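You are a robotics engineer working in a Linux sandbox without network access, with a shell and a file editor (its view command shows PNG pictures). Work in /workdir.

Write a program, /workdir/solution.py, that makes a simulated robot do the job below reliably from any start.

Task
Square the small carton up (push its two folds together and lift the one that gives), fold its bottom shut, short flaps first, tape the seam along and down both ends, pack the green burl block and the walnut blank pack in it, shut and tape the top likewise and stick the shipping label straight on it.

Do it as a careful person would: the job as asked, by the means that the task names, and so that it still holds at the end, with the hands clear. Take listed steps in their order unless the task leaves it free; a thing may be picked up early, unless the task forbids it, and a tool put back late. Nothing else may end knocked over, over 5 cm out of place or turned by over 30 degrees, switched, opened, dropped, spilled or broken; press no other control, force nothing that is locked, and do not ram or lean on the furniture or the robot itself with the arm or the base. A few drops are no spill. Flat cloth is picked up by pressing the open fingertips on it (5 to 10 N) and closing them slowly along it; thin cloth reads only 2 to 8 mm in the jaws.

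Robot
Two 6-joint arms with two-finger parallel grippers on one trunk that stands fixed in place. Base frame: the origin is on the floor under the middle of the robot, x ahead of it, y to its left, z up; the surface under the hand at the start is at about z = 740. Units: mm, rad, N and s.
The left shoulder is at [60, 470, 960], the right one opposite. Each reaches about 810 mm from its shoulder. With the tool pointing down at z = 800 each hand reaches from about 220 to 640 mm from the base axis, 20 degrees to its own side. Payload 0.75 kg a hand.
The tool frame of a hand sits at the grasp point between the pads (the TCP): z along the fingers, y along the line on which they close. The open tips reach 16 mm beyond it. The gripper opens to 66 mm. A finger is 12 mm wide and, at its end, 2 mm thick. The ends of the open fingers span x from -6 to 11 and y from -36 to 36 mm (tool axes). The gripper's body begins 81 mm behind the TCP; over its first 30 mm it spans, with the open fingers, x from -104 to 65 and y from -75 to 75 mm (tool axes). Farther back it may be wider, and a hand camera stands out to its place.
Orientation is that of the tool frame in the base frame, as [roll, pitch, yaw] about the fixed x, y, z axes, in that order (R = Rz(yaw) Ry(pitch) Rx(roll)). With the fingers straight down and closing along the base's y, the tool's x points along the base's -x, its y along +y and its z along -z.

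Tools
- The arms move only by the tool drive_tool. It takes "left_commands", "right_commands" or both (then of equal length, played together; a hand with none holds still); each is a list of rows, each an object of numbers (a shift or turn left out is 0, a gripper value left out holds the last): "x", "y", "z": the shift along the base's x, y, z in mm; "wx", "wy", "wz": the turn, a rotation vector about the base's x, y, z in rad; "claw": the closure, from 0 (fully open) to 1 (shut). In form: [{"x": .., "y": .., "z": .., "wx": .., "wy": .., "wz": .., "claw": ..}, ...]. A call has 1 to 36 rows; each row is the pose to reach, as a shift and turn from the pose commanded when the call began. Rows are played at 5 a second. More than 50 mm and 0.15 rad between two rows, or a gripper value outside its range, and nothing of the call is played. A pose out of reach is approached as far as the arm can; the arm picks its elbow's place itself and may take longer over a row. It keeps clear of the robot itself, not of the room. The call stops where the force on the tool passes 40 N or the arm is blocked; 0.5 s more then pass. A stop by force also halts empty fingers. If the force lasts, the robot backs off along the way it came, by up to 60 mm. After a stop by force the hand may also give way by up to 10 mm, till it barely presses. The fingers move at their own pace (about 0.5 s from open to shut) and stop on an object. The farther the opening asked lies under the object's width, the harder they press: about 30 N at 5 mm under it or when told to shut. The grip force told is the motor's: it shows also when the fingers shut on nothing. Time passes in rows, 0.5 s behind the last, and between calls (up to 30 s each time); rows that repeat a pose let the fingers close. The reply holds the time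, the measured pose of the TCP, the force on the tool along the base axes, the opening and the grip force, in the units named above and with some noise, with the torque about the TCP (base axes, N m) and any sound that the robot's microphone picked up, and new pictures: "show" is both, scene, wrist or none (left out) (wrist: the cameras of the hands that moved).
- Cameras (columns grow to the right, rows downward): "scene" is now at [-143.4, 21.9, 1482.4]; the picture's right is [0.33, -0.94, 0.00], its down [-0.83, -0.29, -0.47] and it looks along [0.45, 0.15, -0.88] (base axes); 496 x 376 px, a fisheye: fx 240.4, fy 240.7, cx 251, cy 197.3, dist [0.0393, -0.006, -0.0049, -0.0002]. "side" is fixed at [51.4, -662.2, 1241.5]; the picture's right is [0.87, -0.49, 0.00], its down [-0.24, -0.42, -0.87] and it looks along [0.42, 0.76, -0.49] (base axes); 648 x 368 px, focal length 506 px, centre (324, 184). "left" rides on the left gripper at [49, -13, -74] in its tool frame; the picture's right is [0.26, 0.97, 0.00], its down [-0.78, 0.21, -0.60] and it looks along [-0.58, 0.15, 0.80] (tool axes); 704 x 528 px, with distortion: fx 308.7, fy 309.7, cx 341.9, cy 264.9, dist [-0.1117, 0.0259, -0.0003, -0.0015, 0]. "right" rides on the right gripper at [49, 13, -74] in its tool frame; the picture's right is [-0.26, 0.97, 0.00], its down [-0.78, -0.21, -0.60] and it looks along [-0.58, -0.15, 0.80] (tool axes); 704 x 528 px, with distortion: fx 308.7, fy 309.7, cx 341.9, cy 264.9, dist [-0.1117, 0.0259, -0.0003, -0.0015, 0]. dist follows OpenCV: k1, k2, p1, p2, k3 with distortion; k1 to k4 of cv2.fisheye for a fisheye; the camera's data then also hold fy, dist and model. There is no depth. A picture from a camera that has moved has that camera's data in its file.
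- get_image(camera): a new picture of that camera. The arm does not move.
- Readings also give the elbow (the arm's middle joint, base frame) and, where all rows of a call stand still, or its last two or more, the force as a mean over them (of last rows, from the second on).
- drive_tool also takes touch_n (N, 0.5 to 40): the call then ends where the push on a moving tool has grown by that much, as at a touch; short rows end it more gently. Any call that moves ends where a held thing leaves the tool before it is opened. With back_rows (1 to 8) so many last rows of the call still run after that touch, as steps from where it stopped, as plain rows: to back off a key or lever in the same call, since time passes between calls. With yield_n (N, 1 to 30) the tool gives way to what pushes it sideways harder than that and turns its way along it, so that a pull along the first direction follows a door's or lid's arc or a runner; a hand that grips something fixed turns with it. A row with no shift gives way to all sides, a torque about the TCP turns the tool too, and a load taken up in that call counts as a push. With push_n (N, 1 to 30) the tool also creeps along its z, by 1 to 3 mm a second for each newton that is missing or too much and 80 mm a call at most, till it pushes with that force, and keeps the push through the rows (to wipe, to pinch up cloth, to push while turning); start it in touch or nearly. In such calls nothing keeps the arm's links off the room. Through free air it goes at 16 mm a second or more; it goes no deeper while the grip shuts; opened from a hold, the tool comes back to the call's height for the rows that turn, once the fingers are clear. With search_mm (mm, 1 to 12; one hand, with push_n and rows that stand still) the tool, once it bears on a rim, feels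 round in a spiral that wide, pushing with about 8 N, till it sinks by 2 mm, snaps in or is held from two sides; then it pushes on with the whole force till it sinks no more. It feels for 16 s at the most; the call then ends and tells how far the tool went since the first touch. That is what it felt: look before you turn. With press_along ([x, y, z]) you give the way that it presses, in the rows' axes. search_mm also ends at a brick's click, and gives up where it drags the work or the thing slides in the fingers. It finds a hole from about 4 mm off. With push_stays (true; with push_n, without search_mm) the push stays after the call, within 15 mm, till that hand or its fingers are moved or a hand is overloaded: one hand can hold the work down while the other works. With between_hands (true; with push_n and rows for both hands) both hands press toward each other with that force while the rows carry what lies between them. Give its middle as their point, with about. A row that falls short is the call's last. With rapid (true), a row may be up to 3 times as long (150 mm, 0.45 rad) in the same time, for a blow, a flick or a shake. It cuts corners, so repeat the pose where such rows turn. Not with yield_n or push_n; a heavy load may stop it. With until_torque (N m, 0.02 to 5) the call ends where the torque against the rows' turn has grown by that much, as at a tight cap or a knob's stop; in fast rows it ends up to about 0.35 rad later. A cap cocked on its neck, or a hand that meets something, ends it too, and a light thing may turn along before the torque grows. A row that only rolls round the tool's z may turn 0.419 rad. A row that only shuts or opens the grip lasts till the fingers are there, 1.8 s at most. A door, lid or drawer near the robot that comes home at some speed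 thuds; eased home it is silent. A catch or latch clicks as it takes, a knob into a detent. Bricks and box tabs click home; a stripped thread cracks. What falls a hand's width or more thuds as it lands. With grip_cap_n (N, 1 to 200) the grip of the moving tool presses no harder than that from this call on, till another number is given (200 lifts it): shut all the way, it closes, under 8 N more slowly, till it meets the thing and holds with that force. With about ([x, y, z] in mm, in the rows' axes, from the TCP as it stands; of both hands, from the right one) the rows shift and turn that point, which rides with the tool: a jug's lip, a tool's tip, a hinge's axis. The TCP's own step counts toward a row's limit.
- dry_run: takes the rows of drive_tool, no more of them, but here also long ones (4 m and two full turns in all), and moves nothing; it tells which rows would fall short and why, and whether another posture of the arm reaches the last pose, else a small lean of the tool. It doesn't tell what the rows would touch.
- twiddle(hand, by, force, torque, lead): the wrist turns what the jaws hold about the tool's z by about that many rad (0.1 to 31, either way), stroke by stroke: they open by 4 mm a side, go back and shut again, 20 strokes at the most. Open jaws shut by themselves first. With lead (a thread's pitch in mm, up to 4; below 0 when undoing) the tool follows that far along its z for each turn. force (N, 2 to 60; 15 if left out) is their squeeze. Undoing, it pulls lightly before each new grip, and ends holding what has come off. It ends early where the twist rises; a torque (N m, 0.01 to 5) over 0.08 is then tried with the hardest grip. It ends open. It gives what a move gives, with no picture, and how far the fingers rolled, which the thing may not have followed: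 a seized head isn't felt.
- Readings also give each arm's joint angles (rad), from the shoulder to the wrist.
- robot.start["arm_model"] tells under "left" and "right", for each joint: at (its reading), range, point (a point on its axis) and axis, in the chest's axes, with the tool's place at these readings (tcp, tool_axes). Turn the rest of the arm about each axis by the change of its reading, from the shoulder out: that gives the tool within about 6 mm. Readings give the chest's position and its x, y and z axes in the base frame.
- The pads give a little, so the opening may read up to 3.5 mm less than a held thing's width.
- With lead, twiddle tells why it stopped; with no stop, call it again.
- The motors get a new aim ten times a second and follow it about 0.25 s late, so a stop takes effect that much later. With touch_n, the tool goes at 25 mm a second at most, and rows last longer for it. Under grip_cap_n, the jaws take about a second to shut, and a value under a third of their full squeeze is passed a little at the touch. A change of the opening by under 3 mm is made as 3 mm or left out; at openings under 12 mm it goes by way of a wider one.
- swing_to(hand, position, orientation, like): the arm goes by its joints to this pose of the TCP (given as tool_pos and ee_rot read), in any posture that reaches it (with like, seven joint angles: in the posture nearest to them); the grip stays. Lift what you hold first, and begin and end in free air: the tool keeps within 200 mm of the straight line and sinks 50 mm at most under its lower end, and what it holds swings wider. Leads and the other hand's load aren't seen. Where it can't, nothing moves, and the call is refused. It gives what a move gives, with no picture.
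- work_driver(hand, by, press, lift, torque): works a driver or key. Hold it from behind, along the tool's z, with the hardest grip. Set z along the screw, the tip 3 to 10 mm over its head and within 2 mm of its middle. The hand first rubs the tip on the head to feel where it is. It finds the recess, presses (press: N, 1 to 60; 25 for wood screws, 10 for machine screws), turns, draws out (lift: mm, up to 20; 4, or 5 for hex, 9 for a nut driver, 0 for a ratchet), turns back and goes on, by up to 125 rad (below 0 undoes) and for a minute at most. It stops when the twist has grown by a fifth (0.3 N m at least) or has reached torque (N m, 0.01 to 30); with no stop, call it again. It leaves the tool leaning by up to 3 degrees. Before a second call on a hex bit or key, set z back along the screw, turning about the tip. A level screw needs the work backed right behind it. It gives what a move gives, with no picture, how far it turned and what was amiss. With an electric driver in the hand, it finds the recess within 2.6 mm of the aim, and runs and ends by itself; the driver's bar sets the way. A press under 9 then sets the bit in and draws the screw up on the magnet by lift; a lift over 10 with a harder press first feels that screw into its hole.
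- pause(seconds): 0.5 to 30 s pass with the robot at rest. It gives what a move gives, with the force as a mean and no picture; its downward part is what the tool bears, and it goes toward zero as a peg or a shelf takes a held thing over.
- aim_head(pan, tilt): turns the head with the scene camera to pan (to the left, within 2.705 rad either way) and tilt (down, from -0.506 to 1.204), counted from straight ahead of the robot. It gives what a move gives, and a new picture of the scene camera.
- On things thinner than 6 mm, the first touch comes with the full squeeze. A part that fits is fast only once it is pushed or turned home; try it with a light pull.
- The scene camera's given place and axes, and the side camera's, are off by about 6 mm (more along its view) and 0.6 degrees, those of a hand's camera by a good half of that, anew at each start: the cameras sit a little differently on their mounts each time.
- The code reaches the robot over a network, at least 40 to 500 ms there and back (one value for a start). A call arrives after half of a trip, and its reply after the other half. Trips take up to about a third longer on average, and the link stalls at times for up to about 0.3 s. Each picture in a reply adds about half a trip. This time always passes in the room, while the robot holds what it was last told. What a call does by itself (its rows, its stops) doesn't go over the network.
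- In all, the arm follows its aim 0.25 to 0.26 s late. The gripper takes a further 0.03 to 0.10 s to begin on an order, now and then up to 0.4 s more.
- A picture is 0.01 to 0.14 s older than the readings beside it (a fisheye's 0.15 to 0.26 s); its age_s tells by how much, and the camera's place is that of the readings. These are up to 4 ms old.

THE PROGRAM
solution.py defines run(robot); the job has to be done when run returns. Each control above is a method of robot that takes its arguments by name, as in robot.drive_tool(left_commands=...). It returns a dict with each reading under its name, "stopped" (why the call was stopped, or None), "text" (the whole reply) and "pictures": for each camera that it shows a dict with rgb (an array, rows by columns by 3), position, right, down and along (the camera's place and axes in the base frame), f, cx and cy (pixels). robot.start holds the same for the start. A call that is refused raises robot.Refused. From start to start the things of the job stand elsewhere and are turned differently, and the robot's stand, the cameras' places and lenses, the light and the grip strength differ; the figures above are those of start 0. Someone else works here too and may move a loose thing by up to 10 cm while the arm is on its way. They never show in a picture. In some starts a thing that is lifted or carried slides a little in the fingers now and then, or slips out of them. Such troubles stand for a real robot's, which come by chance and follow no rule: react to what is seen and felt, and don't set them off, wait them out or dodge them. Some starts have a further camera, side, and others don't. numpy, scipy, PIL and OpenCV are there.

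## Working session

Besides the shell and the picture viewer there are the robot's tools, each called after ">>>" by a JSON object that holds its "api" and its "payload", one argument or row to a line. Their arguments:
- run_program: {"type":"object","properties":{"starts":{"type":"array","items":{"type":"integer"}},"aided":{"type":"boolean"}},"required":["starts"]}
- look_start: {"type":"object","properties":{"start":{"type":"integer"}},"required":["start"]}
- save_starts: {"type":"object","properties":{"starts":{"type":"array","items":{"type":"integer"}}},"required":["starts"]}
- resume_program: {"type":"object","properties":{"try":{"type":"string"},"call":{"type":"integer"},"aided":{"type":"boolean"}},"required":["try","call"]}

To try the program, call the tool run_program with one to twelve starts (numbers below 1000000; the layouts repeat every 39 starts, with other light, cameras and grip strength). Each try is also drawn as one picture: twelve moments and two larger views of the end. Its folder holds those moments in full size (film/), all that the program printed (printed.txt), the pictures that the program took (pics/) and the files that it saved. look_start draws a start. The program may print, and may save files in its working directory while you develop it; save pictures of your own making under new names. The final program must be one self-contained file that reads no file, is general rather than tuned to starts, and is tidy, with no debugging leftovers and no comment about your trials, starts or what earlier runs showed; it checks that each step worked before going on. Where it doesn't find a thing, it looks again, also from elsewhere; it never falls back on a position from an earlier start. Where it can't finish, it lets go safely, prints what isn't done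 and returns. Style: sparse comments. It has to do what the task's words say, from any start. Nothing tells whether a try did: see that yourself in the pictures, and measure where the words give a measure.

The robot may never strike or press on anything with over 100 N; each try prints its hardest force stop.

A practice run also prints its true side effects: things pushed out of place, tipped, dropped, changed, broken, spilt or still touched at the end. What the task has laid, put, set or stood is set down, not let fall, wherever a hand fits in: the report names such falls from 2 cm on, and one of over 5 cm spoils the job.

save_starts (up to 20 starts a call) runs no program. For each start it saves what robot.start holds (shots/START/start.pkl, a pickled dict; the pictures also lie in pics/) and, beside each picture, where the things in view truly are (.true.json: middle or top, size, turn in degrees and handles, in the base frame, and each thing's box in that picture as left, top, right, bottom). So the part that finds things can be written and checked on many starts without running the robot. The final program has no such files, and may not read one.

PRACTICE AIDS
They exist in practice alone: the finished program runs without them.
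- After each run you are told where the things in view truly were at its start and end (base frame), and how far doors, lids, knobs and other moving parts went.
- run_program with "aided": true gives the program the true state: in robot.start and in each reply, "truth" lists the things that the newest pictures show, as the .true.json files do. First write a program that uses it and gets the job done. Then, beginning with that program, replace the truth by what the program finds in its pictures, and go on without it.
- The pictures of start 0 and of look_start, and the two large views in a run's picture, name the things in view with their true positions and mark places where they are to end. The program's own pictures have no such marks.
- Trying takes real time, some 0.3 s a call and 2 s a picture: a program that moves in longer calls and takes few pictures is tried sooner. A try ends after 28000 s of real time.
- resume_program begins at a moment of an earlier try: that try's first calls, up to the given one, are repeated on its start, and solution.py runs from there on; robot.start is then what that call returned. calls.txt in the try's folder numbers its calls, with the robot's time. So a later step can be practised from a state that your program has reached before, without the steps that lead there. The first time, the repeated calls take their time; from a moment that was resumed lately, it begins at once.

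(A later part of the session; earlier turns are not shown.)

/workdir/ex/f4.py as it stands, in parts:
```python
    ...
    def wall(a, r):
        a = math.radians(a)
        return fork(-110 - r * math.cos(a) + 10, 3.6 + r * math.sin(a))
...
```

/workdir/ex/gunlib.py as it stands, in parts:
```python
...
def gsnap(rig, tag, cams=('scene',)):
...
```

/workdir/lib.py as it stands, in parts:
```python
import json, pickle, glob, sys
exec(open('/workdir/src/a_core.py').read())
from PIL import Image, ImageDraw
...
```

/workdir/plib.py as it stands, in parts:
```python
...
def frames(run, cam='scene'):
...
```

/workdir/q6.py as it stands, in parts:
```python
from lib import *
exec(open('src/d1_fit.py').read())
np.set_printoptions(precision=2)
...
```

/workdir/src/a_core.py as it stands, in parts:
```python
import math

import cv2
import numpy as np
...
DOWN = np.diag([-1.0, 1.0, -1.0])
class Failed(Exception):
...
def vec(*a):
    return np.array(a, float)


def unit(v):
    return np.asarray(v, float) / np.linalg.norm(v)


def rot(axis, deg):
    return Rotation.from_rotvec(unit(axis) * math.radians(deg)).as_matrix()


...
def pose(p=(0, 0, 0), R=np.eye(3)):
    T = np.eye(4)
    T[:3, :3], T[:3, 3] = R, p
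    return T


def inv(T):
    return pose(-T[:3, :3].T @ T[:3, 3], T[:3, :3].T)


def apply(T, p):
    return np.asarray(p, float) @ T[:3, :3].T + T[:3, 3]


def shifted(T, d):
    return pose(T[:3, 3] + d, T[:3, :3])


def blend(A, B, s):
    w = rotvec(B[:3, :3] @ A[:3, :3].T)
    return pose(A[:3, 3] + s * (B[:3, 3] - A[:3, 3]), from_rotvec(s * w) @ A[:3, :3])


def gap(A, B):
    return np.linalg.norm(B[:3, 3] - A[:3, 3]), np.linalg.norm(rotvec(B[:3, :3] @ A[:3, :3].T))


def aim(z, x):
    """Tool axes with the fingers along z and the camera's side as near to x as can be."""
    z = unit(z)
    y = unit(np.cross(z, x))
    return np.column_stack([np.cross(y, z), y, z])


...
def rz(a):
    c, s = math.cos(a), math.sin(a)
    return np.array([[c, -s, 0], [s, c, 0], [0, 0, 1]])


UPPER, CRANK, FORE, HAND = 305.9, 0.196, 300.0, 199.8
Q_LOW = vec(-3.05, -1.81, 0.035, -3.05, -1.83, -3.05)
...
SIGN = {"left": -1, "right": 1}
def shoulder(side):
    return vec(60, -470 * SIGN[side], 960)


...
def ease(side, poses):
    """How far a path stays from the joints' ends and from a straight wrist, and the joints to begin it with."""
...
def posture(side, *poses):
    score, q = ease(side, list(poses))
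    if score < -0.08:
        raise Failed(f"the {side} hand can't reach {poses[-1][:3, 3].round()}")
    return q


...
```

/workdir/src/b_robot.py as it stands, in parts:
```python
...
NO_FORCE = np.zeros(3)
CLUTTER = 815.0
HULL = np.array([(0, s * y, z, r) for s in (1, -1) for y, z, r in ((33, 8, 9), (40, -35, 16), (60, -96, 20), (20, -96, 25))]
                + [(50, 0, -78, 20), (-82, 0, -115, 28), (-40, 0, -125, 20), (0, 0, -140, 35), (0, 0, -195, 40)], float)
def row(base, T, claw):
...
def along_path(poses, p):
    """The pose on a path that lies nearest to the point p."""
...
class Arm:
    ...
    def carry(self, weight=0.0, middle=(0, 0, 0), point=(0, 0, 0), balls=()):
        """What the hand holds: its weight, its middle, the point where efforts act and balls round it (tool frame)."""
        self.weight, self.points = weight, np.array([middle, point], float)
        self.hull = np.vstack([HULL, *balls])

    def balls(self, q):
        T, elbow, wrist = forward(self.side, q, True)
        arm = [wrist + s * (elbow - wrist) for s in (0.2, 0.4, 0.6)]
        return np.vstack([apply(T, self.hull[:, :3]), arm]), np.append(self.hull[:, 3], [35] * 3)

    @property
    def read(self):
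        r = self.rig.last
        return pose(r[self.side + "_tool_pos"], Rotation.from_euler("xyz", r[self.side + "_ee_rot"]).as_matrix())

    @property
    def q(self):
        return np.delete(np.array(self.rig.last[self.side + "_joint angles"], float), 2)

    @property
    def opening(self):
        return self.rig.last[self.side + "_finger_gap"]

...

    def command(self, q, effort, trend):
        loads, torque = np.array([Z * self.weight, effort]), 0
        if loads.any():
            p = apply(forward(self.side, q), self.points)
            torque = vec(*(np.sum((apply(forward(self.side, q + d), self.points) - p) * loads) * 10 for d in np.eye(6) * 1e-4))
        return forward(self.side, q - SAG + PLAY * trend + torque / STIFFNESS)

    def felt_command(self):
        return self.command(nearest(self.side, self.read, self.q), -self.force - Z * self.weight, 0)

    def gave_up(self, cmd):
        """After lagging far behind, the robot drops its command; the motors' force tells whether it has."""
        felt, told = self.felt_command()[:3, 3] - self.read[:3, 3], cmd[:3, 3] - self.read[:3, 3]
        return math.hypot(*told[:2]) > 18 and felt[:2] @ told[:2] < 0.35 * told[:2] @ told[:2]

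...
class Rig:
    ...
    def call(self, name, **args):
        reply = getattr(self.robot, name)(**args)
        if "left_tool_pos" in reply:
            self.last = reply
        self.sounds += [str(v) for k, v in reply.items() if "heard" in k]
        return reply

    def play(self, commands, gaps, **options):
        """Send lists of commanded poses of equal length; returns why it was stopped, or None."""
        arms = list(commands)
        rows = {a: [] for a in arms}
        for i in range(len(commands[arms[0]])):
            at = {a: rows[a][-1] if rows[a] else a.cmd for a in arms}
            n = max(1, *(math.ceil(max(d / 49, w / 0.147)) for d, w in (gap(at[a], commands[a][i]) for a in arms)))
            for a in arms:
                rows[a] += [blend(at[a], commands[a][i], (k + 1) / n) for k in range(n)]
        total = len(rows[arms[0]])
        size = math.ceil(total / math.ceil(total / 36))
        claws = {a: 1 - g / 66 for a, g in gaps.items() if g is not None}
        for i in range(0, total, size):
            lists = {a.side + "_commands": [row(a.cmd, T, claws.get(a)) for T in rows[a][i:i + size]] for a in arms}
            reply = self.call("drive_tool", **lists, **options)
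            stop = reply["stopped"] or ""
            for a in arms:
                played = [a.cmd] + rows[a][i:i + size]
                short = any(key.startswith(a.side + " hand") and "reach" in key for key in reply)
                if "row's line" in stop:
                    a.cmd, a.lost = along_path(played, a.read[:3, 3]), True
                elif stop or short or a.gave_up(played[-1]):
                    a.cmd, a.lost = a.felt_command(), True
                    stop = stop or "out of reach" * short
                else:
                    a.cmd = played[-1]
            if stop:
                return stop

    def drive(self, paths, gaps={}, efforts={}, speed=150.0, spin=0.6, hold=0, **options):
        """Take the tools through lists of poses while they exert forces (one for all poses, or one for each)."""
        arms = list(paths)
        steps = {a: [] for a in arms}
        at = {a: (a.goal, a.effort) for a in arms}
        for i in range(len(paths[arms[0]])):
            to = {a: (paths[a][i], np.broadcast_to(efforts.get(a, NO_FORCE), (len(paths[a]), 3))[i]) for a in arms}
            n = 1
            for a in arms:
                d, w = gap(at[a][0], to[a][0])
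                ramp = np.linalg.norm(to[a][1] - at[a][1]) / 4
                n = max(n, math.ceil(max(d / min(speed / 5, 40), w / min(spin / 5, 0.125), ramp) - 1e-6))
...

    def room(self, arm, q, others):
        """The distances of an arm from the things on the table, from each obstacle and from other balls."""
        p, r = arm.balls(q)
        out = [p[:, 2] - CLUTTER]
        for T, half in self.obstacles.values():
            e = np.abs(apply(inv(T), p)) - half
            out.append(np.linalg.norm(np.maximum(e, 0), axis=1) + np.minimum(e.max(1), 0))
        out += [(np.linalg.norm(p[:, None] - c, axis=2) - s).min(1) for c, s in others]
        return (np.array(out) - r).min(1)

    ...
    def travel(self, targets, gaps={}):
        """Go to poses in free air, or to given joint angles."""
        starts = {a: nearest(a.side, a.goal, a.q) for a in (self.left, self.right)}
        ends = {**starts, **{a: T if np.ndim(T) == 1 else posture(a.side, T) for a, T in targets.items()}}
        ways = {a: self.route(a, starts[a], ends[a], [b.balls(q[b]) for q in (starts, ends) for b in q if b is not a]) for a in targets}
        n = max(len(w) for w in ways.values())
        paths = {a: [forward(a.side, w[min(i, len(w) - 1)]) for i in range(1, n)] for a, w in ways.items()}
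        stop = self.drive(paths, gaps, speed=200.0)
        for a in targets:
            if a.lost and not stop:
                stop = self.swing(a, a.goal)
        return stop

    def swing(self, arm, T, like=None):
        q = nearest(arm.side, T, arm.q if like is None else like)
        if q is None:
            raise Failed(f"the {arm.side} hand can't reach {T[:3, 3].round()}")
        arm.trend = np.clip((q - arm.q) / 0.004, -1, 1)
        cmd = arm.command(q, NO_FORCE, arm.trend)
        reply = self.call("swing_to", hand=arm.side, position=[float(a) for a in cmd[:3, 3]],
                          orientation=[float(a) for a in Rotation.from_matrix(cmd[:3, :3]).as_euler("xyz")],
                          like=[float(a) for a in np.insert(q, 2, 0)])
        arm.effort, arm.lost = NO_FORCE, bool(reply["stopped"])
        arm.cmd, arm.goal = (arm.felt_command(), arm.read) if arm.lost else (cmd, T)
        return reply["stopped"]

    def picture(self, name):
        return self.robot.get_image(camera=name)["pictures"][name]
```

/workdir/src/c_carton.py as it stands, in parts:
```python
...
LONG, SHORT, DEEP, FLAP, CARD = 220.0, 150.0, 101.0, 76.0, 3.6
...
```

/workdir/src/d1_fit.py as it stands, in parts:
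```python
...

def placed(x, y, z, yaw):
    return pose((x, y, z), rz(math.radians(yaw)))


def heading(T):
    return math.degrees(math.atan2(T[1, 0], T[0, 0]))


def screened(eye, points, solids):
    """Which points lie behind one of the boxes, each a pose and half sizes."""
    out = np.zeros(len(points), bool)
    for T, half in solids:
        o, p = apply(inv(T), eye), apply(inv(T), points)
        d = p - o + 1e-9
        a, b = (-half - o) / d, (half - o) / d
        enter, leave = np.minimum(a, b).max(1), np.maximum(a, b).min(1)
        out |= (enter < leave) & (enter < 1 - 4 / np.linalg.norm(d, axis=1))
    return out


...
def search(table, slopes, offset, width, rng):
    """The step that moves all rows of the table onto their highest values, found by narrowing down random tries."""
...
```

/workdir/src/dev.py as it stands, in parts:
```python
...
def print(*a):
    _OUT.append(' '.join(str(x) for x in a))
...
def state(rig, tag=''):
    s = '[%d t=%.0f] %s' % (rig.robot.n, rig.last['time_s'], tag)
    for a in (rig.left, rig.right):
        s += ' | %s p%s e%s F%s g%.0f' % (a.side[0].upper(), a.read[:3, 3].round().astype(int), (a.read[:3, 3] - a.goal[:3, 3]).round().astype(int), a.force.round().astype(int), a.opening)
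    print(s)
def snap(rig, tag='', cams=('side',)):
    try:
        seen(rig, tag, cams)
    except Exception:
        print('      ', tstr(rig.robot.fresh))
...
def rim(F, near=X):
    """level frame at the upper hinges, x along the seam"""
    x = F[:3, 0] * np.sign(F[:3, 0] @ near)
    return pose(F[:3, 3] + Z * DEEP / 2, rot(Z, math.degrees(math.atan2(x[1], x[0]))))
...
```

```bash
cd /workdir && cp -r src src_ctx6 && python3 - <<'E'
s=open('src/b_robot.py').read()
a=s.index('    def play(self'); b=s.index('    def room(self')
s=s[:a]+'''    def play(self, commands, gaps, **options):
        """Send lists of commanded poses of equal length; returns why it was stopped, or None."""
        arms = list(commands)
        rows = {a: [] for a in arms}
        for i in range(len(commands[arms[0]])):
            at = {a: rows[a][-1] if rows[a] else a.cmd for a in arms}
            n = max(1, *(math.ceil(max(d / 49, w / 0.147)) for d, w in (gap(at[a], commands[a][i]) for a in arms)))
            for a in arms:
                rows[a] += [blend(at[a], commands[a][i], (k + 1) / n) for k in range(n)]
        total = len(rows[arms[0]])
        size = math.ceil(total / math.ceil(total / 36))
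        claws = {a: 1 - g / 66 for a, g in gaps.items() if g is not None}
        lists = {a.side + "_commands": [row(a.cmd, T, claws.get(a)) for T in rows[a][:size]] for a in arms}
        reply = self.call("drive_tool", **lists, **options)
        stop = reply["stopped"] or ""
        for a in arms:
            played = [a.cmd] + rows[a][:size]
            short = any(key.startswith(a.side + " hand") and "reach" in key for key in reply)
            if "row's line" in stop:
                a.cmd, a.lost = along_path(played, a.read[:3, 3]), True
            elif stop or short or a.gave_up(played[-1]):
                a.cmd, a.lost = a.felt_command(), True
            else:
                a.cmd = played[-1]
        if "left the tool" in stop:
            size, stop = int(re.search(r"\\d+", stop)[0]), ""
        if stop or size == total:
            return stop
        return self.play({a: rows[a][size:] for a in arms}, gaps, **options)

    def drive(self, paths, gaps={}, efforts={}, speed=150.0, spin=0.6, hold=0, **options):
        """Take the tools through lists of poses while they exert forces (one for all poses, or one for each).

        Returns whether it ended at a touch that was asked for."""
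        arms = list(paths)
        steps = {a: [] for a in arms}
        at = {a: (a.goal, a.effort) for a in arms}
        for i in range(len(paths[arms[0]])):
            to = {a: (paths[a][i], np.broadcast_to(efforts.get(a, NO_FORCE), (len(paths[a]), 3))[i]) for a in arms}
            n = 1
            for a in arms:
                d, w = gap(at[a][0], to[a][0])
                ramp = np.linalg.norm(to[a][1] - at[a][1]) / 4
                n = max(n, math.ceil(max(d / min(speed / 5, 40), w / min(spin / 5, 0.125), ramp) - 1e-6))
            for a in arms:
                steps[a] += [(blend(at[a][0], to[a][0], s), at[a][1] + s * (to[a][1] - at[a][1])) for s in np.arange(1, n + 1) / n]
            at = to
        commands = {a: a.commands(steps[a] + steps[a][-1:] * hold) for a in arms}
        stop = self.play(commands, gaps, **options)
        for a in arms:
            a.goal, a.effort = (a.read, NO_FORCE) if stop else at[a]
        if stop and "as much as was asked" not in stop:
            raise Failed(stop)
        return bool(stop)

    def go(self, arm, *poses, opening=None, effort=NO_FORCE, **options):
        return self.drive({arm: list(poses) or [arm.goal]}, {arm: opening}, {arm: effort}, **options)

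    def seat(self, arm, effort):
        """Press with this force wherever the surface turns out to be; returns the shift from where it was expected."""
        way, total = unit(effort), np.zeros(3)
        for _ in range(3):
            self.go(arm, effort=effort)
            slack = (apply(arm.read, arm.points[1]) - apply(arm.goal, arm.points[1])) @ way
            note('     slack %.1f F %s' % (slack, arm.force))
            if abs(slack) < 1.5:
                break
            slack = np.clip(slack, -8, 8)
            arm.goal, total = shifted(arm.goal, slack * way), total + slack * way
        return total

'''+s[b:]
s=s.replace('''        stop = self.drive(paths, gaps, speed=200.0)
        for a in targets:
            if a.lost and not stop:
                stop = self.swing(a, a.goal)
        return stop
''','''        self.drive(paths, gaps, speed=200.0)
        for a in targets:
            if a.lost:
                self.swing(a, a.goal)
''')
s=s.replace('''        return reply["stopped"]

    def picture''','''        if arm.lost:
            raise Failed(reply["stopped"])

    def picture''')
s=s.replace('''        reply = getattr(self.robot, name)(**args)
''','''        try:
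            reply = getattr(self.robot, name)(**args)
        except self.robot.Refused as why:
            raise Failed(f"{name} was refused: {why}")
''')
s=s.replace('''    def command(self, q, effort''','''    @property
    def moment(self):
        return np.array(self.rig.last[self.side + "_moment"], float) * 1000

    def command(self, q, effort''')
open('src/b_robot.py','w').write(s)
s=open('src/a_core.py').read()
s=s.replace("import math\n","import math\nimport re\n",1)
s=s.replace('''UPPER, CRANK''','''def placed(x, y, z, yaw):
    return pose((x, y, z), rz(math.radians(yaw)))


def heading(T):
    return math.degrees(math.atan2(T[1, 0], T[0, 0]))


def outside(points, T, half):
    """How far points lie outside a box; below zero inside it."""
    e = np.abs(apply(inv(T), points)) - half
    return np.linalg.norm(np.maximum(e, 0), axis=-1) + np.minimum(e.max(-1), 0)


UPPER, CRANK''',1)
open('src/a_core.py','w').write(s)
s=open('src/b_robot.py').read()
s=s.replace('''        out = [p[:, 2] - CLUTTER]
        for T, half in self.obstacles.values():
            e = np.abs(apply(inv(T), p)) - half
            out.append(np.linalg.norm(np.maximum(e, 0), axis=1) + np.minimum(e.max(1), 0))
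''','''        out = [p[:, 2] - CLUTTER] + [outside(p, *box) for box in self.obstacles.values()]
''')
open('src/b_robot.py','w').write(s)
s=open('src/d1_fit.py').read()
a=s.index('def placed'); b=s.index('def screened')
open('src/d1_fit.py','w').write(s[:a]+s[b:])
E
grep -h "grip \[" runs/059*/out.txt | head -3 | cut -c1-170; head -5 runs/064*/calls.txt; cat t9.py | head -40
```

```text
[4] now: box [389 -79] -28.9 | roller [-166   -7  -75] lean -25 roll -1 | grip [-40  -7  29] phi 47 pry 3 g22.0 | e[0 0 0] F[ 0  0 -4] M[ 2 17  1]
1 1.4 s aim_head
2 5.7 s drive_tool
3 7.3 s drive_tool
4 8.4 s drive_tool
5 11.2 s drive_tool
import json,glob
for f in ('a_core','c_carton','e_moves'): exec(open('src/%s.py'%f).read())
np.set_printoptions(precision=2, suppress=True, linewidth=200)
def grip(p,flip): return pose((-52,0,0), aim(rot(Y,p)@X, Y*flip))
def sc(path,k):
    s=inverse('left',path[0])
    if not s: return -9,None
    w=follow('left',path,s[k])
    if w is None: return -9,None
    return min(min((q-Q_LOW).min(),(Q_HIGH-q).min(),q[2]-CRANK-0.15,abs(q[4])-0.1) for q in w), w[0]
for s in range(39):
    T={t['name']:t for f in glob.glob(f'shots/{s}/pics/*.true.json') for t in json.load(open(f))['things']}
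    t=T['shipping label']; A=pose(t['centre'],rot(Z,t['yaw']+90))
    o=[]
    for p in (25,35):
      for flip in (1,-1):
        G=A@grip(p,flip); path=[shifted(G,-50*A[:3,0]+20*Z),G,shifted(G,-40*A[:3,0]+80*Z)]
        o.append('/'.join('%5.2f'%max(-1,sc(path,k)[0]) for k in (0,1)))
    if s%2==0: print(s,t['centre'],t['yaw'],o, sc(path,0)[1])
for c,y in (((360,-76),-35),((400,-90),-42),((350,-90),-28)):
    A=pose((*c,848),rot(Z,y))@pose((0,-33,0))
    for flip in (1,-1):
        G=A@grip(35,flip); path=[shifted(G,80*Z),G,shifted(G,-40*A[:3,0])]
        print(c,y,flip,[sc(path,k) for k in (0,1)])
```

```bash
cd /workdir && cat > src/e_moves.py <<'E'


def tilted(side, tilt, turn=0):
    """Fingers leaning in from the arm's own side. Turn 0 closes along y, 90 has the camera outside, -90 inside."""
    s = SIGN[side]
    return rot(X, s * tilt) @ rot(Z, s * turn) @ DOWN


def leaning(toward, tilt, camera=-X):
    """Tool axes with the wrist leaning by tilt toward a level direction."""
    return aim(-(Z * math.cos(math.radians(tilt)) + unit(toward) * math.sin(math.radians(tilt))), camera)


def tip(p, R, offset=(0, 0, 16)):
    return pose(np.asarray(p, float) - R @ np.asarray(offset, float), R)


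def clearance(path, boxes):
    """How far the body of the hand stays from these boxes."""
    body = HULL[HULL[:, 2] < -70]
    p = np.array([apply(T, body[:, :3]) for T in path])
    return min(((outside(p, *box) - body[:, 3]).min() for box in boxes), default=99.0)


def best(choices, score, enough=0.2):
    """The first choice that scores well enough, or else the least bad one."""
    tried = []
    for choice in choices:
        tried.append((score(choice), choice))
        if tried[-1][0] >= enough:
            break
    return max(tried, key=lambda t: t[0])[1]


def easiest(side, paths, boxes=()):
    return best(paths, lambda path: min(ease(side, path)[0], (clearance(path, boxes) + 6) / 80))


def rest(rig, *arms):
    rig.travel({a: pose((270, -420 * SIGN[a.side], 1090), DOWN) for a in arms or (rig.left, rig.right)})


def drag(rig, C, D):
    """Slide the flat carton from the pose C to D under both hands."""
    L, R = rig.left, rig.right
    spots = {a: easiest(a.side, ([W @ tip((x, y, z), rot(Z, turn) @ tilted(a.side, tilt, roll)) for W in (C, D)]
                                 for tilt in tilts for x in (0, -40) for turn in (0, -heading(C))))[0]
             for a, y, z, tilts, roll in ((L, 40, 10, (30, 38), -90), (R, -170, 12, (20, 32), 90))}
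    spots = {a: inv(C) @ T for a, T in spots.items()}
    rig.travel({a: shifted(C @ T, Z * 90) for a, T in spots.items()}, {L: 40, R: 40})
    rig.drive({a: [shifted(C @ T, Z * 12)] for a, T in spots.items()})
    rig.drive({a: [C @ T] for a, T in spots.items()}, efforts={L: -8 * Z, R: -8 * Z}, speed=40)
    way = [blend(C, D, s) for s in np.linspace(0, 1, 6)[1:]]
    pull = unit(D[:3, 3] - C[:3, 3] + 1e-6) * 4 - 8 * Z
    rig.drive({a: [W @ T for W in way] for a, T in spots.items()}, efforts={L: pull, R: pull}, speed=80, spin=0.4)
    rig.drive({a: [a.goal, shifted(a.goal, 30 * Z), shifted(a.goal, 130 * Z - SIGN[a.side] * 140 * Y)] for a in spots})


def fold_at(deg):
    """The right fold in the flat carton's frame when the walls stand at deg, and the way from it to the left fold."""
    a = math.radians(deg)
    p = vec(0, -LONG / 2 - SHORT * math.cos(a), CARD + SHORT * math.sin(a))
    return p, unit(vec(0, LONG / 2, CARD) - p)


def left_stop(C, y, z, tilt=37):
    return C @ tip((0, y, z), tilted("left", tilt, -90), (3.5, 0, 16))


def crack_open(rig, C, effort):
    """Push the folds together and lift the right one. The left hand stays behind as a stop."""
    L, R = rig.left, rig.right
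    ey, edges = C[:3, 1], {L: vec(3.5, 0, 16), R: vec(-3.5, 0, 16)}

    def right(y, z, tilt=17):
        return C @ tip((0, y, z), tilted("right", tilt, 90), edges[R])

    def places():
        return [apply(inv(C), apply(a.read, edges[a])) for a in (L, R)]

    rig.travel({L: left_stop(C, 124, 70, 26), R: right(-277, 70)}, {L: 40, R: 40})
    rig.drive({L: [left_stop(C, 124, 14, 26)], R: [right(-277, 14)]})
    for a in (L, R):
        rig.go(a, shifted(a.goal, -28 * Z), touch_n=4)
    rig.drive({L: [L.goal], R: [R.goal]}, efforts={L: -12 * Z, R: -4 * Z})
    l, r = places()
    rig.go(R, right(-238, r[2]), effort=4 * ey - 3 * Z, speed=30)
    l[1], r[1] = (p[1] for p in places())
    stop = left_stop(C, *l[1:], 26)
    rig.drive({L: [stop], R: [right(*r[1:])]}, efforts={L: -effort * ey - 14 * Z, R: effort * ey - 3 * Z}, speed=25)
    state(rig, 'pressed %s %s' % (l, r))
    if L.force @ ey < 10 or R.force @ ey > -10:
        raise Failed("a finger slid over its fold")
    angles, forces = [8, 14, 22, 32, 42, 50], [effort, effort, 24, 20, 18, 18]
    arc = {t: right(*(r + fold_at(t)[0] - fold_at(2)[0])[1:], 17 - 0.3 * t) for t in angles}
    rig.drive({L: [stop] * 6, R: list(arc.values())}, speed=45,
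              efforts={L: [-f * ey - 12 * Z for f in forces], R: [f * C[:3, :3] @ fold_at(t)[1] for t, f in zip(angles, forces)]})
    snap(rig, 'arc')
    rig.drive({L: [stop] * 3, R: [arc[32], arc[22], arc[14]]}, speed=80,
              efforts={L: [-f * ey - 10 * Z for f in (10, 6, 3)], R: [f * ey for f in (10, 6, 0)]})
    rig.drive({L: [left_stop(C, *l[1:])], R: [shifted(arc[14], -35 * ey)]}, efforts={L: -10 * Z})
    rig.go(R, shifted(R.goal, 60 * Z - 20 * ey))


def set_stop(rig, C):
    L = rig.left
    rig.travel({L: left_stop(C, 124, 70)}, {L: 40})
    rig.go(L, left_stop(C, 124, 14))
    rig.go(L, shifted(L.goal, -28 * Z), touch_n=4)
    rig.go(L, effort=-10 * Z)


def fork(C, deg, width=40, back=0):
    """The right hand with a finger on either side of the raised fold."""
    tilt = np.interp(deg, (95, 140), (40, 22))
    t, a = math.radians(tilt), math.radians(max(deg, 90 - tilt))
    upper = fold_at(deg)[0] + vec(0, width * (math.cos(t) + math.sin(t) / math.tan(a)) - 3, CARD)
    return C @ tip(upper, tilted("right", tilt), (0, width / 2, 16 + back))


def raise_walls(rig, C, angle):
    """Push the raised fold up against the left hand's stop, then pin the carton down and take that hand away."""
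    L, R = rig.left, rig.right
    ey, stop = C[:3, 1], L.goal
    rig.travel({R: shifted(fork(C, angle, back=55), -10 * ey)}, {R: 40})
    rig.go(R, shifted(fork(C, angle), -10 * ey), speed=60)
    C = shifted(C, ey * (apply(inv(C), apply(stop, (3.5, 0, 16)))[1] - LONG / 2 - 3))
    angles = angle + (90 - angle) * vec(0, 0.07, 0.18, 0.38, 0.6, 0.8, 1)
    forces = [6, 12, 13, 14, 14, 13, 12]
    rig.drive({L: [stop] * 7, R: [fork(C, t) for t in angles]}, speed=70,
              efforts={L: [-0.6 * f * ey - 12 * Z for f in forces], R: [f * C[:3, :3] @ fold_at(t)[1] for t, f in zip(angles, forces)]})
    rig.go(R, fork(C, 93), effort=7 * ey - 20 * Z, speed=40)
    rig.go(L, stop, shifted(stop, 14 * ey + 8 * Z), shifted(stop, 45 * ey + 70 * Z), shifted(stop, 190 * ey + 170 * Z))


def overbend(rig, C):
    """The creases spring back, so the walls are pressed over as far as they go."""
    R, ey = rig.right, C[:3, 1]
    angles = np.linspace(100, 146, 5)
    rig.drive({R: [fork(C, t) for t in angles]}, efforts={R: [5 * ey - np.interp(t, (100, 120), (18, 12)) * Z for t in angles]}, speed=60, hold=10)
    snap(rig, 'over')
    rig.go(R, *[fork(C, t) for t in np.linspace(146, 80, 6)[1:]], fork(C, 80, back=60), speed=80)


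def pin_down(rig, C, angle):
    R = rig.right
    rig.travel({R: fork(C, angle, back=55)}, {R: 40})
    rig.go(R, fork(C, angle), speed=60)
    rig.go(R, effort=-10 * Z)
    rig.go(R, fork(C, 93), effort=7 * C[:3, 1] - 20 * Z, speed=40)


def tumble_paths(start, end, width, top, angles, tilts):
    """Both hands' ways, and the directions that they squeeze in."""
    way = [(blend(start, end, s) @ pose(R=rot(Y, np.interp(s, (0, 1), angles))), np.interp(s, (0, 1), tilts)) for s in np.linspace(0, 1, 9)]
    way = way[:1] + [(shifted(W, (top - W[2, 3]) * Z), t) for W, t in way] + [(shifted(way[-1][0], -3 * Z), tilts[1])]
    paths = {a: [W @ tip((0, -s * width / 2, 0), tilted(a, t, 90)) for W, t in way] for a, s in SIGN.items()}
    return paths, {a: np.array([s * W[:3, 1] for W, t in way]) for a, s in SIGN.items()}


def tumble(rig, *plan, squeeze=16):
    """Squeeze the carton between both hands and tip it over about y.

    It goes between level frames midway between the fingertips; at an angle of 0 the hands lie flat."""
    L, R = rig.left, rig.right
    paths, inward = ({a: d[a.side] for a in (L, R)} for d in tumble_paths(*plan))
    rig.travel({a: posture(a.side, shifted(p[0], -30 * inward[a][0] + 90 * Z), *p) for a, p in paths.items()}, {L: 50, R: 50})
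    rig.drive({a: [shifted(p[0], -25 * inward[a][0])] for a, p in paths.items()})
    rig.drive({a: p[:1] for a, p in paths.items()}, speed=50)
    rig.drive({a: p[:1] for a, p in paths.items()}, efforts={a: squeeze * f[0] for a, f in inward.items()})
    state(rig, 'squeezed')
    rig.drive({a: p[1:-1] for a, p in paths.items()}, efforts={a: squeeze * f[1:-1] for a, f in inward.items()}, speed=120)
    snap(rig, 'turned')
    rig.drive({a: p[-1:] for a, p in paths.items()}, efforts={a: squeeze * f[-1] for a, f in inward.items()}, speed=50)
    rig.drive({a: [a.goal, shifted(a.goal, -25 * f[-1] + 8 * Z), shifted(a.goal, -70 * f[-1] + 130 * Z)] for a, f in inward.items()})


def on_flap(B, out, deg, r, off=0.0):
    """A point on the outer face of the flap that looks out along this axis of the rim B, when it is folded in by deg."""
    b = math.radians(deg)
    hinge = out * SHORT / 2 if out[1] else out * LONG / 2 - Z * CARD
    up, face = Z * math.cos(b) - out * math.sin(b), out * math.cos(b) + Z * math.sin(b)
    return apply(B, hinge + up * r + face * CARD + out * off)


def sliding(A, B):
    return [shifted(blend(A, B, s), 6 * Z) for s in np.linspace(0, 1, 7)] + [B]


def flap_grip(stations, angle):
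    """The right hand's path for taking the long flap on the -y side and leading the rim through these frames."""
    hinge = pose((0, -SHORT / 2 - CARD / 2, 0), rot(X, -angle))
    way = stations[:1] + [W for A, B in zip(stations, stations[1:]) for W in sliding(A, B)]
    grips = [hinge @ pose(52 * Z, rot(Z, turn) @ DOWN @ rot(Y, slant)) for slant in (0, -20, 20) for turn in (0, 180)]
    return easiest("right", ([way[0] @ G @ pose(-60 * Z)] + [W @ G for W in way] + [way[-1] @ G @ pose(-60 * Z)] for G in grips))


def take_flap(rig, stations, angle):
    """Returns the tool's pose in the frame of the rim."""
    R, path = rig.right, flap_grip(stations, angle)
    rig.travel({R: posture("right", *path)}, {R: 60})
    rig.go(R, path[1], speed=100)
    rig.go(R, opening=0, hold=6, grip_cap_n=20)
    state(rig, 'flap')
    return inv(stations[0]) @ path[1]


def slide(rig, G, B):
    R = rig.right
    rig.go(R, *[W @ G for W in sliding(R.goal @ inv(G), B)], speed=100)


def release_flap(rig):
    R = rig.right
    rig.go(R, opening=50, hold=3)
    rig.go(R, R.goal @ pose(-65 * Z))


def flap_paths(B, left, steps, width, pad=1, slants=(0, 15, -15, 28, -28), shift=0):
    """Both hands' ways for pushing two opposite flaps with the outer (1) or the inner (-1) finger's pad.

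    A step holds the flap's angle, the radius of the touch, a distance off the flap and the tool's tilt."""
    paths = {}
    for side, out in (("left", left), ("right", -left)):
        way, choices = B[:3, :3] @ out, []
        camera = np.cross(Z, way)
        camera *= np.sign(camera @ (shoulder(side) - B[:3, 3]))
        for slant in slants:
            for c in (camera, -camera):
                axes = [leaning(way, step[3], c) @ rot(Y, -slant) for step in steps]
                finger = vec(0, np.sign(axes[0][:, 1] @ way) * pad * width / 2, 16)
                choices.append([tip(on_flap(B, out, *step[:3]) - c * shift, A, finger) for step, A in zip(steps, axes)])
        paths[side] = easiest(side, choices)
    return paths


def spread_paths(B):
    steps = [(0, 115, -16, 25), (0, 56, -16, 25)] + [(5 - t, 56, 0, 25 + t / 10) for t in (10, 30, 55, 80)] + [(-30, 58, 0, 28), (-15, 125, 0, 25)]
    return flap_paths(B, Y, steps, 44, -1)


def short_paths(B):
    steps = ((0, 105, 17, 24), (0, 56, 17, 24), (0, 56, 0, 24), (25, 56, 0, 24), (50, 54, 0, 24), (75, 50, 0, 24),
             (100, 46, 0, 24), (125, 48, 0, 18), (145, 50, 0, 12), (160, 50, 0, 10), (125, 48, 0, 18), (95, 48, 0, 24), (20, 70, 0, 24), (-10, 95, 0, 24))
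    return flap_paths(B, -X, steps, 36, slants=(10, 15), shift=9)


def long_paths(B, flare):
    steps = [(-flare, 110, 15, 28), (-flare, 56, 15, 28)] + [(t, 56, 0, 28) for t in np.linspace(-flare, 0, 3)]
    return flap_paths(B, Y, steps + [(25, 56, 0, 30), (50, 52, 0, 36), (72, 46, 0, 42), (92, 40, 0, 44)], 30)


def approach(rig, paths, opening):
    paths = {a: paths[a.side] for a in (rig.left, rig.right)}
    rig.travel({a: posture(a.side, *p) for a, p in paths.items()}, {a: opening for a in paths})
    return paths


def spread_flaps(rig, B):
    paths = approach(rig, spread_paths(B), 44)
    rig.drive({a: p[1:-2] for a, p in paths.items()}, speed=80, hold=5)
    rig.drive({a: p[-2:] for a, p in paths.items()})


def fold_short_flaps(rig, B, seconds):
    """The flaps are held far down inside until their creases have set."""
    paths = approach(rig, short_paths(B), 36)
    rig.drive({a: p[1:5] for a, p in paths.items()}, speed=80)
    outward = {a: SIGN[a.side] * B[:3, 0] for a in paths}
    rig.drive({a: p[5:10] for a, p in paths.items()}, speed=80,
              efforts={a: [7 * (math.sin(t) * d - math.cos(t) * Z) for t in np.radians([0, 10, 35, 55, 70])] for a, d in outward.items()})
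    rig.call("pause", seconds=seconds)
    snap(rig, 'short140')
    rig.drive({a: p[10:] for a, p in paths.items()})
    rig.drive({a: [shifted(a.goal, 25 * Z + 50 * d)] for a, d in outward.items()})


def fold_long_flaps(rig, B, flare):
    paths = approach(rig, long_paths(B, flare), 30)
    rig.drive({a: p[1:] for a, p in paths.items()}, speed=80)
    rig.drive({a: p[-1:] for a, p in paths.items()}, efforts={a: -8 * Z for a in paths}, hold=2)
    snap(rig, 'long90')


def straddling(B):
    toward = B[:3, :3] @ rot(Z, -20) @ -X
    axes = leaning(toward, 28, toward)
    finger = vec(0, 35 * np.sign(axes[:, 1] @ B[:3, 1]), 16)
    steps = ((30, 50, 40), (35, 50, 5), (55, 47, 0), (75, 44, 0), (90, 42, 0))
    return [tip(on_flap(B, Y, *step) - 56 * B[:3, 0], axes, finger) for step in steps]


def straddle(rig, B):
    """Hold both long flaps down with the left hand; the right one lets go."""
    L, R, way = rig.left, rig.right, straddling(B)
    rig.go(L, L.goal, shifted(L.goal, 35 * Z + 20 * B[:3, 1]), shifted(L.goal, 85 * Z + 25 * B[:3, 1]))
    rig.travel({L: posture("left", *way)}, {L: 66})
    rig.go(L, *way[1:], speed=60)
    rig.seat(L, -14 * Z)
    rig.go(R, R.goal, shifted(R.goal, 30 * Z), shifted(R.goal, 90 * Z - 110 * B[:3, 1]))


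def block_grip(height):
    """The hand leans along the block, which it takes off its middle so that the camera fits into the carton."""
    return pose((-30, 0, height + 2), leaning(X, 28, X))


def at_block(A, height, boxes):
    return easiest("left", ([shifted(G, 90 * Z), G, shifted(G, 110 * Z)] for G in (A @ placed(0, 0, 0, t) @ block_grip(height) for t in (0, 180))), boxes)


def packing(B, floor, height):
    """The way over the left flap and down into the middle of the carton, with the block across the seam."""
    G = pose(vec(*B[:2, 3], floor), B[:3, :3] @ rot(Z, 90)) @ block_grip(height)
    top, left = (B[2, 3] + FLAP + 15 - floor) * Z, B[:3, 1]
    return [shifted(G, d) for d in (top + 120 * left, top + 15 * left, top - 60 * Z, 15 * Z, -2 * Z)]


def check_grip(arm, low, high, what):
    if not low < arm.opening < high:
        arm.carry()
        raise Failed(f"{what} isn't in the hand")


def take_block(rig, path, height):
    L = rig.left
    rig.travel({L: posture("left", *path)}, {L: 66})
    rig.go(L, path[1], speed=100)
    rig.go(L, opening=0, hold=4, grip_cap_n=200)
    check_grip(L, 17, 50, "the block")
    L.carry(1.5, balls=[(*apply(inv(block_grip(height)), (x, 0, height / 2)), 28) for x in (-45, 0, 45)])
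    rig.go(L, path[2])
    check_grip(L, 17, 50, "the block")


def put_block(rig, path):
    L = rig.left
    rig.travel({L: posture("left", *path)})
    check_grip(L, 17, 50, "the block")
    rig.go(L, *path[1:-1], speed=100)
    rig.go(L, path[-1], speed=40)
    state(rig, 'down')
    L.carry()
    rig.go(L, opening=62, hold=2)
    rig.go(L, *path[-2::-1])


ROLLER, ROLLER_R = vec(141.5, -50.5, 29), 12.0
GUN_BALLS = np.array([(39, 8, 29, 60), (125, -38, 29, 36), (-135, -17, 29, 20), (-95, -17, 29, 20), (-40, -12, 29, 35)], float)
GUN_GRIP = pose((-38, -17, 33), rot(Y, -45) @ rot(Z, 180) @ DOWN)
GUN_CARRY = pose((-40, -17, 33), DOWN)


def turning(A, B):
    a, b = A @ GUN_CARRY, B @ GUN_CARRY
    turn = (heading(B) - heading(A) + 200) % 360 - 200
    way = [pose(a[:3, 3] + s * (b - a)[:3, 3] + 5 * Z, rot(Z, s * turn) @ a[:3, :3]) for s in np.linspace(0, 1, 7)]
    return [shifted(a, 80 * Z), a, *way, b, shifted(b, 80 * Z)]


def turn_gun(rig, A, B):
    R, way = rig.right, turning(A, B)
    rig.travel({R: posture("right", *way)}, {R: 60})
    rig.go(R, way[1])
    rig.go(R, opening=0, hold=4, grip_cap_n=200)
    check_grip(R, 15, 32, "the tape gun")
    rig.go(R, *way[2:-1], effort=2 * Z, speed=120)
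    rig.go(R, opening=50, hold=2)
    rig.go(R, way[-1])


def raising(A, G=GUN_GRIP):
    """The hand's way from the lying gun to the hanging one. The nose stays on the table while it would else sink in the jaws."""
    nose, way = apply(A, (150, -17, 0)), []
    for deg in np.linspace(0, 90, 10):
        W = pose(nose, rot(A[:3, 1], deg)) @ pose(-nose) @ A @ G
        way.append(shifted(W, ((A @ G)[:3, 3] - W[:3, 3]) * (0.7, 0.7, 0) + Z * max(deg - 55, 0) * 1.5))
    return [shifted(way[0], 80 * Z), *way, shifted(way[-1], 120 * Z)]


def hold_gun(arm, G):
    arm.carry(5, *apply(inv(G), [(20, 0, 29), ROLLER]), np.column_stack([apply(inv(G), GUN_BALLS[:, :3]), GUN_BALLS[:, 3]]))


def take_gun(rig, A):
    R, way = rig.right, raising(A)
    rig.travel({R: posture("right", *way)}, {R: 56})
    rig.go(R, way[1])
    rig.go(R, opening=0, hold=4, grip_cap_n=200)
    check_grip(R, 15, 32, "the tape gun")
    R.carry(3)
    rig.go(R, *way[2:8], speed=100)
    hold_gun(R, GUN_GRIP)
    rig.go(R, *way[8:])
    check_grip(R, 15, 32, "the tape gun")


def put_gun(rig, A, G):
    R, way = rig.right, raising(A, G)
    rig.travel({R: way[-1]})
    rig.go(R, *way[-2:7:-1])
    R.carry(3)
    rig.go(R, *way[7:0:-1], speed=100)
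    R.carry()
    rig.go(R, shifted(way[1], -2 * Z))
    rig.go(R, opening=50, hold=2)
    rig.go(R, way[0])


def gun_at(B, x, z, lean, y=0.0):
    """The gun's pose with its roller at x, y, z over the shut carton and its handle leaning toward the far end."""
    axes = rot(Y, lean) @ np.column_stack([-Z, X, -Y])
    return B @ pose(vec(x, y, z + CARD) - axes @ ROLLER, axes)


def taping(B, G=GUN_GRIP):
    return [gun_at(B, *p) @ G for p in ((110, 40, 10), (140, -55, 12), (0, 12, 10), (-130, 8, -60), (-126, -58, -60), (-170, -45, -20))]


def press_roller(rig, way, force):
    """Bring the roller against a wall. The wrist's torque tells its load better than the arm's force does."""
    R, total, effort = rig.right, np.zeros(3), NO_FORCE
    lever = np.cross(R.goal[:3, :3] @ R.points[1], -way)
    free = R.moment
    for _ in range(14):
        load = (R.moment - free) @ lever / (lever @ lever)
        note('     load %.1f at %.1f' % (load, total @ way))
        if effort.any() and abs(load - force) < 0.5:
            break
        if load > 1.6 and not effort.any():
            step, effort = -load / 0.35, way * force
        else:
            step = np.clip((force - load) / 0.35, -6, 6) if effort.any() else 5
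        total += step * way
        rig.go(R, shifted(R.goal, step * way), effort=effort, speed=30)
    else:
        raise Failed("the roller didn't meet the carton")
    return total


def tape_seam(rig, B, G):
    """Roll up the far wall, along the seam and down the near wall, and cut. Returns the rips heard on these three stretches."""
    L, R = rig.left, rig.right
    ex, ey = B[:3, 0], B[:3, 1]
    off, rips = np.zeros(3), []

    def at(x, z, lean):
        return shifted(gun_at(B, x, z, lean) @ G, off)

    def count():
        rips.append(sum("rip" in s for s in rig.sounds))
        rig.sounds.clear()

    rig.go(R, at(150, 20, 12), at(152, -20, 12), at(150, -55, 12), speed=100)
    rig.go(R, at(142, -55, 12), speed=30)
    off += press_roller(rig, -ex, 5.2) + 16 * ex
    gsnap(rig, 'pressed')
    rig.sounds.clear()
    rig.go(R, at(126, -10, 12), at(125, 22, 10), effort=R.effort, speed=30)
    count()
    rig.drive({R: [at(108, 20, 10), at(100, 12, 10)]}, efforts={R: [-2 * ex, -3 * Z - 2 * ex]}, speed=30)
    off += rig.seat(R, -7 * Z)
    gsnap(rig, 'on top')
    rig.go(R, at(10, 12, 10), effort=-7 * Z - 2 * ex, speed=50)
    gsnap(rig, 'half')
    side = tip(apply(B, (0, 58, CARD)), tilted("left", 42, -90))
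    rig.go(L, L.goal, shifted(L.goal, 25 * Z + 10 * Y - 15 * ex))
    rig.go(L, shifted(side, 40 * Z + 25 * Y - 50 * ex), opening=40)
    rig.go(L, shifted(side, 10 * Z), side, speed=60)
    rig.seat(L, -18 * Z)
    rig.go(R, at(-95, 12, 5), effort=-7 * Z - 2 * ex, speed=50)
    count()
    gsnap(rig, 'near end')
    rig.drive({R: [at(-108, 12, -25), at(-122, 10, -50), at(-136, 4, -60), at(-128, -10, -60)]}, speed=30,
              efforts={R: [-7 * Z - 2 * ex, -4 * Z - 2 * ex, -2 * Z, 2 * ex]})
    off += rig.seat(R, 10 * ex)
    gsnap(rig, 'seated')
    rig.sounds.clear()
    rig.go(R, at(-128, -58, -60), effort=10 * ex, speed=25)
    count()
    gsnap(rig, 'near wall')
    rig.go(R, at(-129, -58, -42), at(-137, -58, -26), effort=8 * ex, speed=30, spin=0.4)
    rig.go(R, at(-170, -45, -20), speed=40)
    rig.go(R, at(-180, 45, -20), gun_at(B, -150, 70, 0, -120) @ G)
    rig.go(L, L.goal, shifted(L.goal, 40 * Z), shifted(L.goal, 110 * ey + 110 * Z))
    return rips


PINCH = vec(-40, 0, 0)


def label_paths(A, P, boxes):
    """The left hand's ways for drawing the label off the feeder at A and for laying it down at P, free end first."""
    def ways(turn, pitch):
        G = tip(PINCH, rot(Z, turn) @ aim(rot(Y, pitch) @ X, Y))
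        back, forth = rot(Z, turn) @ -X, rot(Z, turn) @ X
        reach = (apply(np.eye(4), grid3((LABEL[0] / 2,), LABEL[1] / 2 * vec(-1, 1), (0,))) - PINCH) @ forth
        take = [A @ shifted(G, d) for d in (70 * back + 50 * Z, 35 * back + 12 * Z, 0 * Z, 25 * Z - 15 * X, 75 * Z - 50 * X, 130 * Z - 70 * X)]
        lay = [P @ shifted(G, reach.max() * ((1 - math.cos(a)) * forth + math.sin(a) * Z) + up * Z)
               for a, up in zip(np.radians(pitch * vec(1, 1, 0.66, 0.33, 0)), (60, 8, 2, 2, 2))]
        return take, lay + [P @ shifted(G, d) for d in (9 * Z + 4 * back, 12 * Z + 45 * back, 70 * Z + 70 * back)]

    def score(pair):
        return min(min(ease("left", path)[0], (clearance(path, boxes) + 10) / 80) for path in pair)

    return best((ways(turn, pitch) for turn in (0, -15, 15, -30, -45, -60) for pitch in (32, 40)), score, 0.12)


def take_label(rig, path):
    L = rig.left
    rig.travel({L: posture("left", *path)}, {L: 36})
    rig.go(L, *path[1:3], speed=60)
    lsnap(rig, 'at label')
    rig.go(L, opening=0, hold=5, grip_cap_n=200)
    lsnap(rig, 'pinched')
    rig.go(L, *path[3:], speed=60)
    L.carry(balls=[(0, 0, z, 40) for z in (50, 90)])
    lsnap(rig, 'lifted')


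def thumb(P, x, z=0.0):
    """The right hand's fingertips side by side on the label."""
    toward = P[:3, :3] @ rot(Z, -35) @ X
    return tip(apply(P, (x, 0, z)), aim(-Z * 0.97 + toward * -0.26, -P[:3, 0]))


def lay_label(rig, path, P):
    L, R = rig.left, rig.right
    rig.travel({L: posture("left", *path)})
    lsnap(rig, 'over')
    rig.go(L, *path[1:5], speed=40)
    lsnap(rig, 'laid')
    L.carry()
    rig.travel({R: thumb(P, 40, 70)}, {R: 40})
    rig.go(R, thumb(P, 40), speed=50)
    rig.seat(R, -10 * Z)
    lsnap(rig, 'pinned')
    rig.go(L, path[5], opening=14, hold=3)
    rig.go(L, path[6], speed=40)
    rig.go(L, path[7])
    lsnap(rig, 'let go')
    rest(rig, L)


def smooth_label(rig, P):
    R = rig.right
    level = apply(inv(P), apply(R.goal, (0, 0, 16)))[2]
    rig.go(R, thumb(P, -46, level), effort=-8 * Z, speed=40)
    rig.go(R, R.goal, shifted(R.goal, 60 * Z))
E
python3 - <<'E'
s=open('/workdir/src/e_moves.py').read()
s=s.replace("reach = (apply(np.eye(4), grid3((LABEL[0] / 2,), LABEL[1] / 2 * vec(-1, 1), (0,))) - PINCH) @ forth","reach = (LABEL / 2 - PINCH[:2]) @ np.abs(forth[:2])").replace("reach.max() *","reach *")
open('/workdir/src/e_moves.py','w').write(s)
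E
cat > q9.py <<'E'
from plib import *
exec(open('src/e_moves.py').read())
def m(paths): return min(ease(a,p)[0] for a,p in paths.items())
def table(name,f,xs,ys):
    print(name,' x=',xs)
    for y in ys: print('  %5d'%y,' '.join('%5.2f'%max(f(x,y),-1) for x in xs))
xs=(325,345,365,385,410)
table('shorts stood',lambda x,y:m(short_paths(placed(x,y,917,-90))),xs,(-90,-110,-130,-150))
for yaw in (-12,-22,-32):
  table('bottom %d: longs/straddle'%yaw,lambda x,y:min(m(long_paths(placed(x,y,917,yaw),0)),ease('left',straddling(placed(x,y,917,yaw)))[0]),xs,(-110,-130,-150))
  table('  tape',lambda x,y:ease('right',taping(placed(x,y,917,yaw)))[0],xs,(-110,-130,-150))
  table('  flip',lambda x,y:m(tumble_paths(placed(x,y,854,yaw),placed(x,-180,806,0),157,925,(180,0),(110,76))[0]),xs,(-110,-130,-150))
table('spread',lambda x,y:m(spread_paths(placed(x,y,845,0))),xs,(-140,-160,-180))
for yaw in (3,15): table('pack %d'%yaw,lambda x,y:min(ease('left',packing(placed(x,y,845,yaw),f,h))[0] for f,h in ((744,34),(778,22))),xs,(-30,-50,-70,-90))
for yaw in (-37,-47):
  table('top %d shorts'%yaw,lambda x,y:m(short_paths(placed(x,y,845,yaw))),xs,(-70,-90,-110))
  table('  longs/straddle/tape',lambda x,y:min(m(long_paths(placed(x,y,845,yaw),30)),ease('left',straddling(placed(x,y,845,yaw)))[0],ease('right',taping(placed(x,y,845,yaw)))[0]),xs,(-70,-90,-110))
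E
python3 q9.py | paste - - - - | cut -c1-200
```

```text
shorts stood  x= (325, 345, 365, 385, 410)	    -90  0.30  0.30  0.30  0.30  0.30	   -110  0.30  0.30  0.30  0.30  0.30	   -130  0.30  0.30  0.30  0.28  0.25
   -150  0.30  0.29  0.28  0.16 -1.00	bottom -12: longs/straddle  x= (325, 345, 365, 385, 410)	   -110  0.30  0.30  0.29  0.30  0.30	   -130  0.30  0.25  0.30  0.30  0.30
   -150  0.30  0.30  0.23  0.12 -1.00	  tape  x= (325, 345, 365, 385, 410)	   -110  0.30  0.30  0.30 -0.11 -1.00	   -130  0.30  0.30  0.30  0.12 -1.00
   -150  0.30  0.29  0.29  0.22 -1.00	  flip  x= (325, 345, 365, 385, 410)	   -110  0.01  0.07  0.13  0.19  0.19	   -130  0.01  0.07  0.13  0.19  0.19
   -150  0.01  0.07  0.13  0.19  0.19	bottom -22: longs/straddle  x= (325, 345, 365, 385, 410)	   -110  0.24  0.28  0.30  0.30  0.22	   -130  0.28  0.30  0.30  0.24  0.30
   -150  0.30  0.30  0.30  0.30  0.30	  tape  x= (325, 345, 365, 385, 410)	   -110  0.30  0.30  0.30  0.30  0.29	   -130  0.30  0.30  0.30  0.30  0.30
   -150  0.30  0.30  0.30  0.30  0.30	  flip  x= (325, 345, 365, 385, 410)	   -110  0.01  0.07  0.13  0.19  0.19	   -130  0.01  0.07  0.13  0.19  0.14
   -150  0.01  0.07  0.13  0.17  0.08	bottom -32: longs/straddle  x= (325, 345, 365, 385, 410)	   -110  0.25  0.21  0.29  0.30  0.22	   -130  0.23  0.25  0.30  0.20  0.24
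   -150  0.30  0.30  0.30  0.23  0.08	  tape  x= (325, 345, 365, 385, 410)	   -110  0.30  0.30  0.30  0.30  0.30	   -130  0.30  0.30  0.30  0.30  0.30
   -150  0.30  0.30  0.30  0.30  0.30	  flip  x= (325, 345, 365, 385, 410)	   -110  0.01  0.07  0.13  0.05 -1.00	   -130  0.01  0.07  0.07 -0.04 -1.00
   -150  0.01  0.07 -0.01 -1.00 -1.00	spread  x= (325, 345, 365, 385, 410)	   -140  0.30  0.30  0.30  0.30  0.30	   -160  0.30  0.30  0.30  0.30  0.30
   -180  0.30  0.30  0.22  0.30  0.30	pack 3  x= (325, 345, 365, 385, 410)	    -30  0.30  0.30  0.30  0.29  0.23	    -50  0.30  0.30  0.27  0.23  0.16
    -70  0.29  0.25  0.21  0.15 -1.00	    -90  0.22  0.17  0.12 -1.00 -1.00	pack 15  x= (325, 345, 365, 385, 410)	    -30  0.30  0.30  0.30  0.30  0.26
    -50  0.30  0.30  0.29  0.25  0.19	    -70  0.30  0.27  0.23  0.18  0.11	    -90  0.24  0.20  0.15  0.08 -1.00	top -37 shorts  x= (325, 345, 365, 385, 410)
    -70  0.30  0.30  0.30  0.30  0.30	    -90  0.30  0.30  0.30  0.30  0.30	   -110  0.30  0.30  0.30  0.30  0.27	  longs/straddle/tape  x= (325, 345, 365, 385, 410)
    -70  0.30  0.30  0.22  0.30  0.30	    -90  0.30  0.25  0.30  0.30  0.29	   -110  0.21  0.29  0.30  0.30  0.30	top -47 shorts  x= (325, 345, 365, 385, 410)
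    -70  0.30  0.30  0.30  0.30  0.30	    -90  0.30  0.30  0.30  0.30  0.30	   -110  0.30  0.30  0.30  0.30  0.28	  longs/straddle/tape  x= (325, 345, 365, 385, 410)
    -70  0.05  0.10  0.12  0.13  0.14	    -90  0.20  0.22  0.23  0.24  0.25	   -110  0.29  0.30  0.30  0.30  0.28	
```

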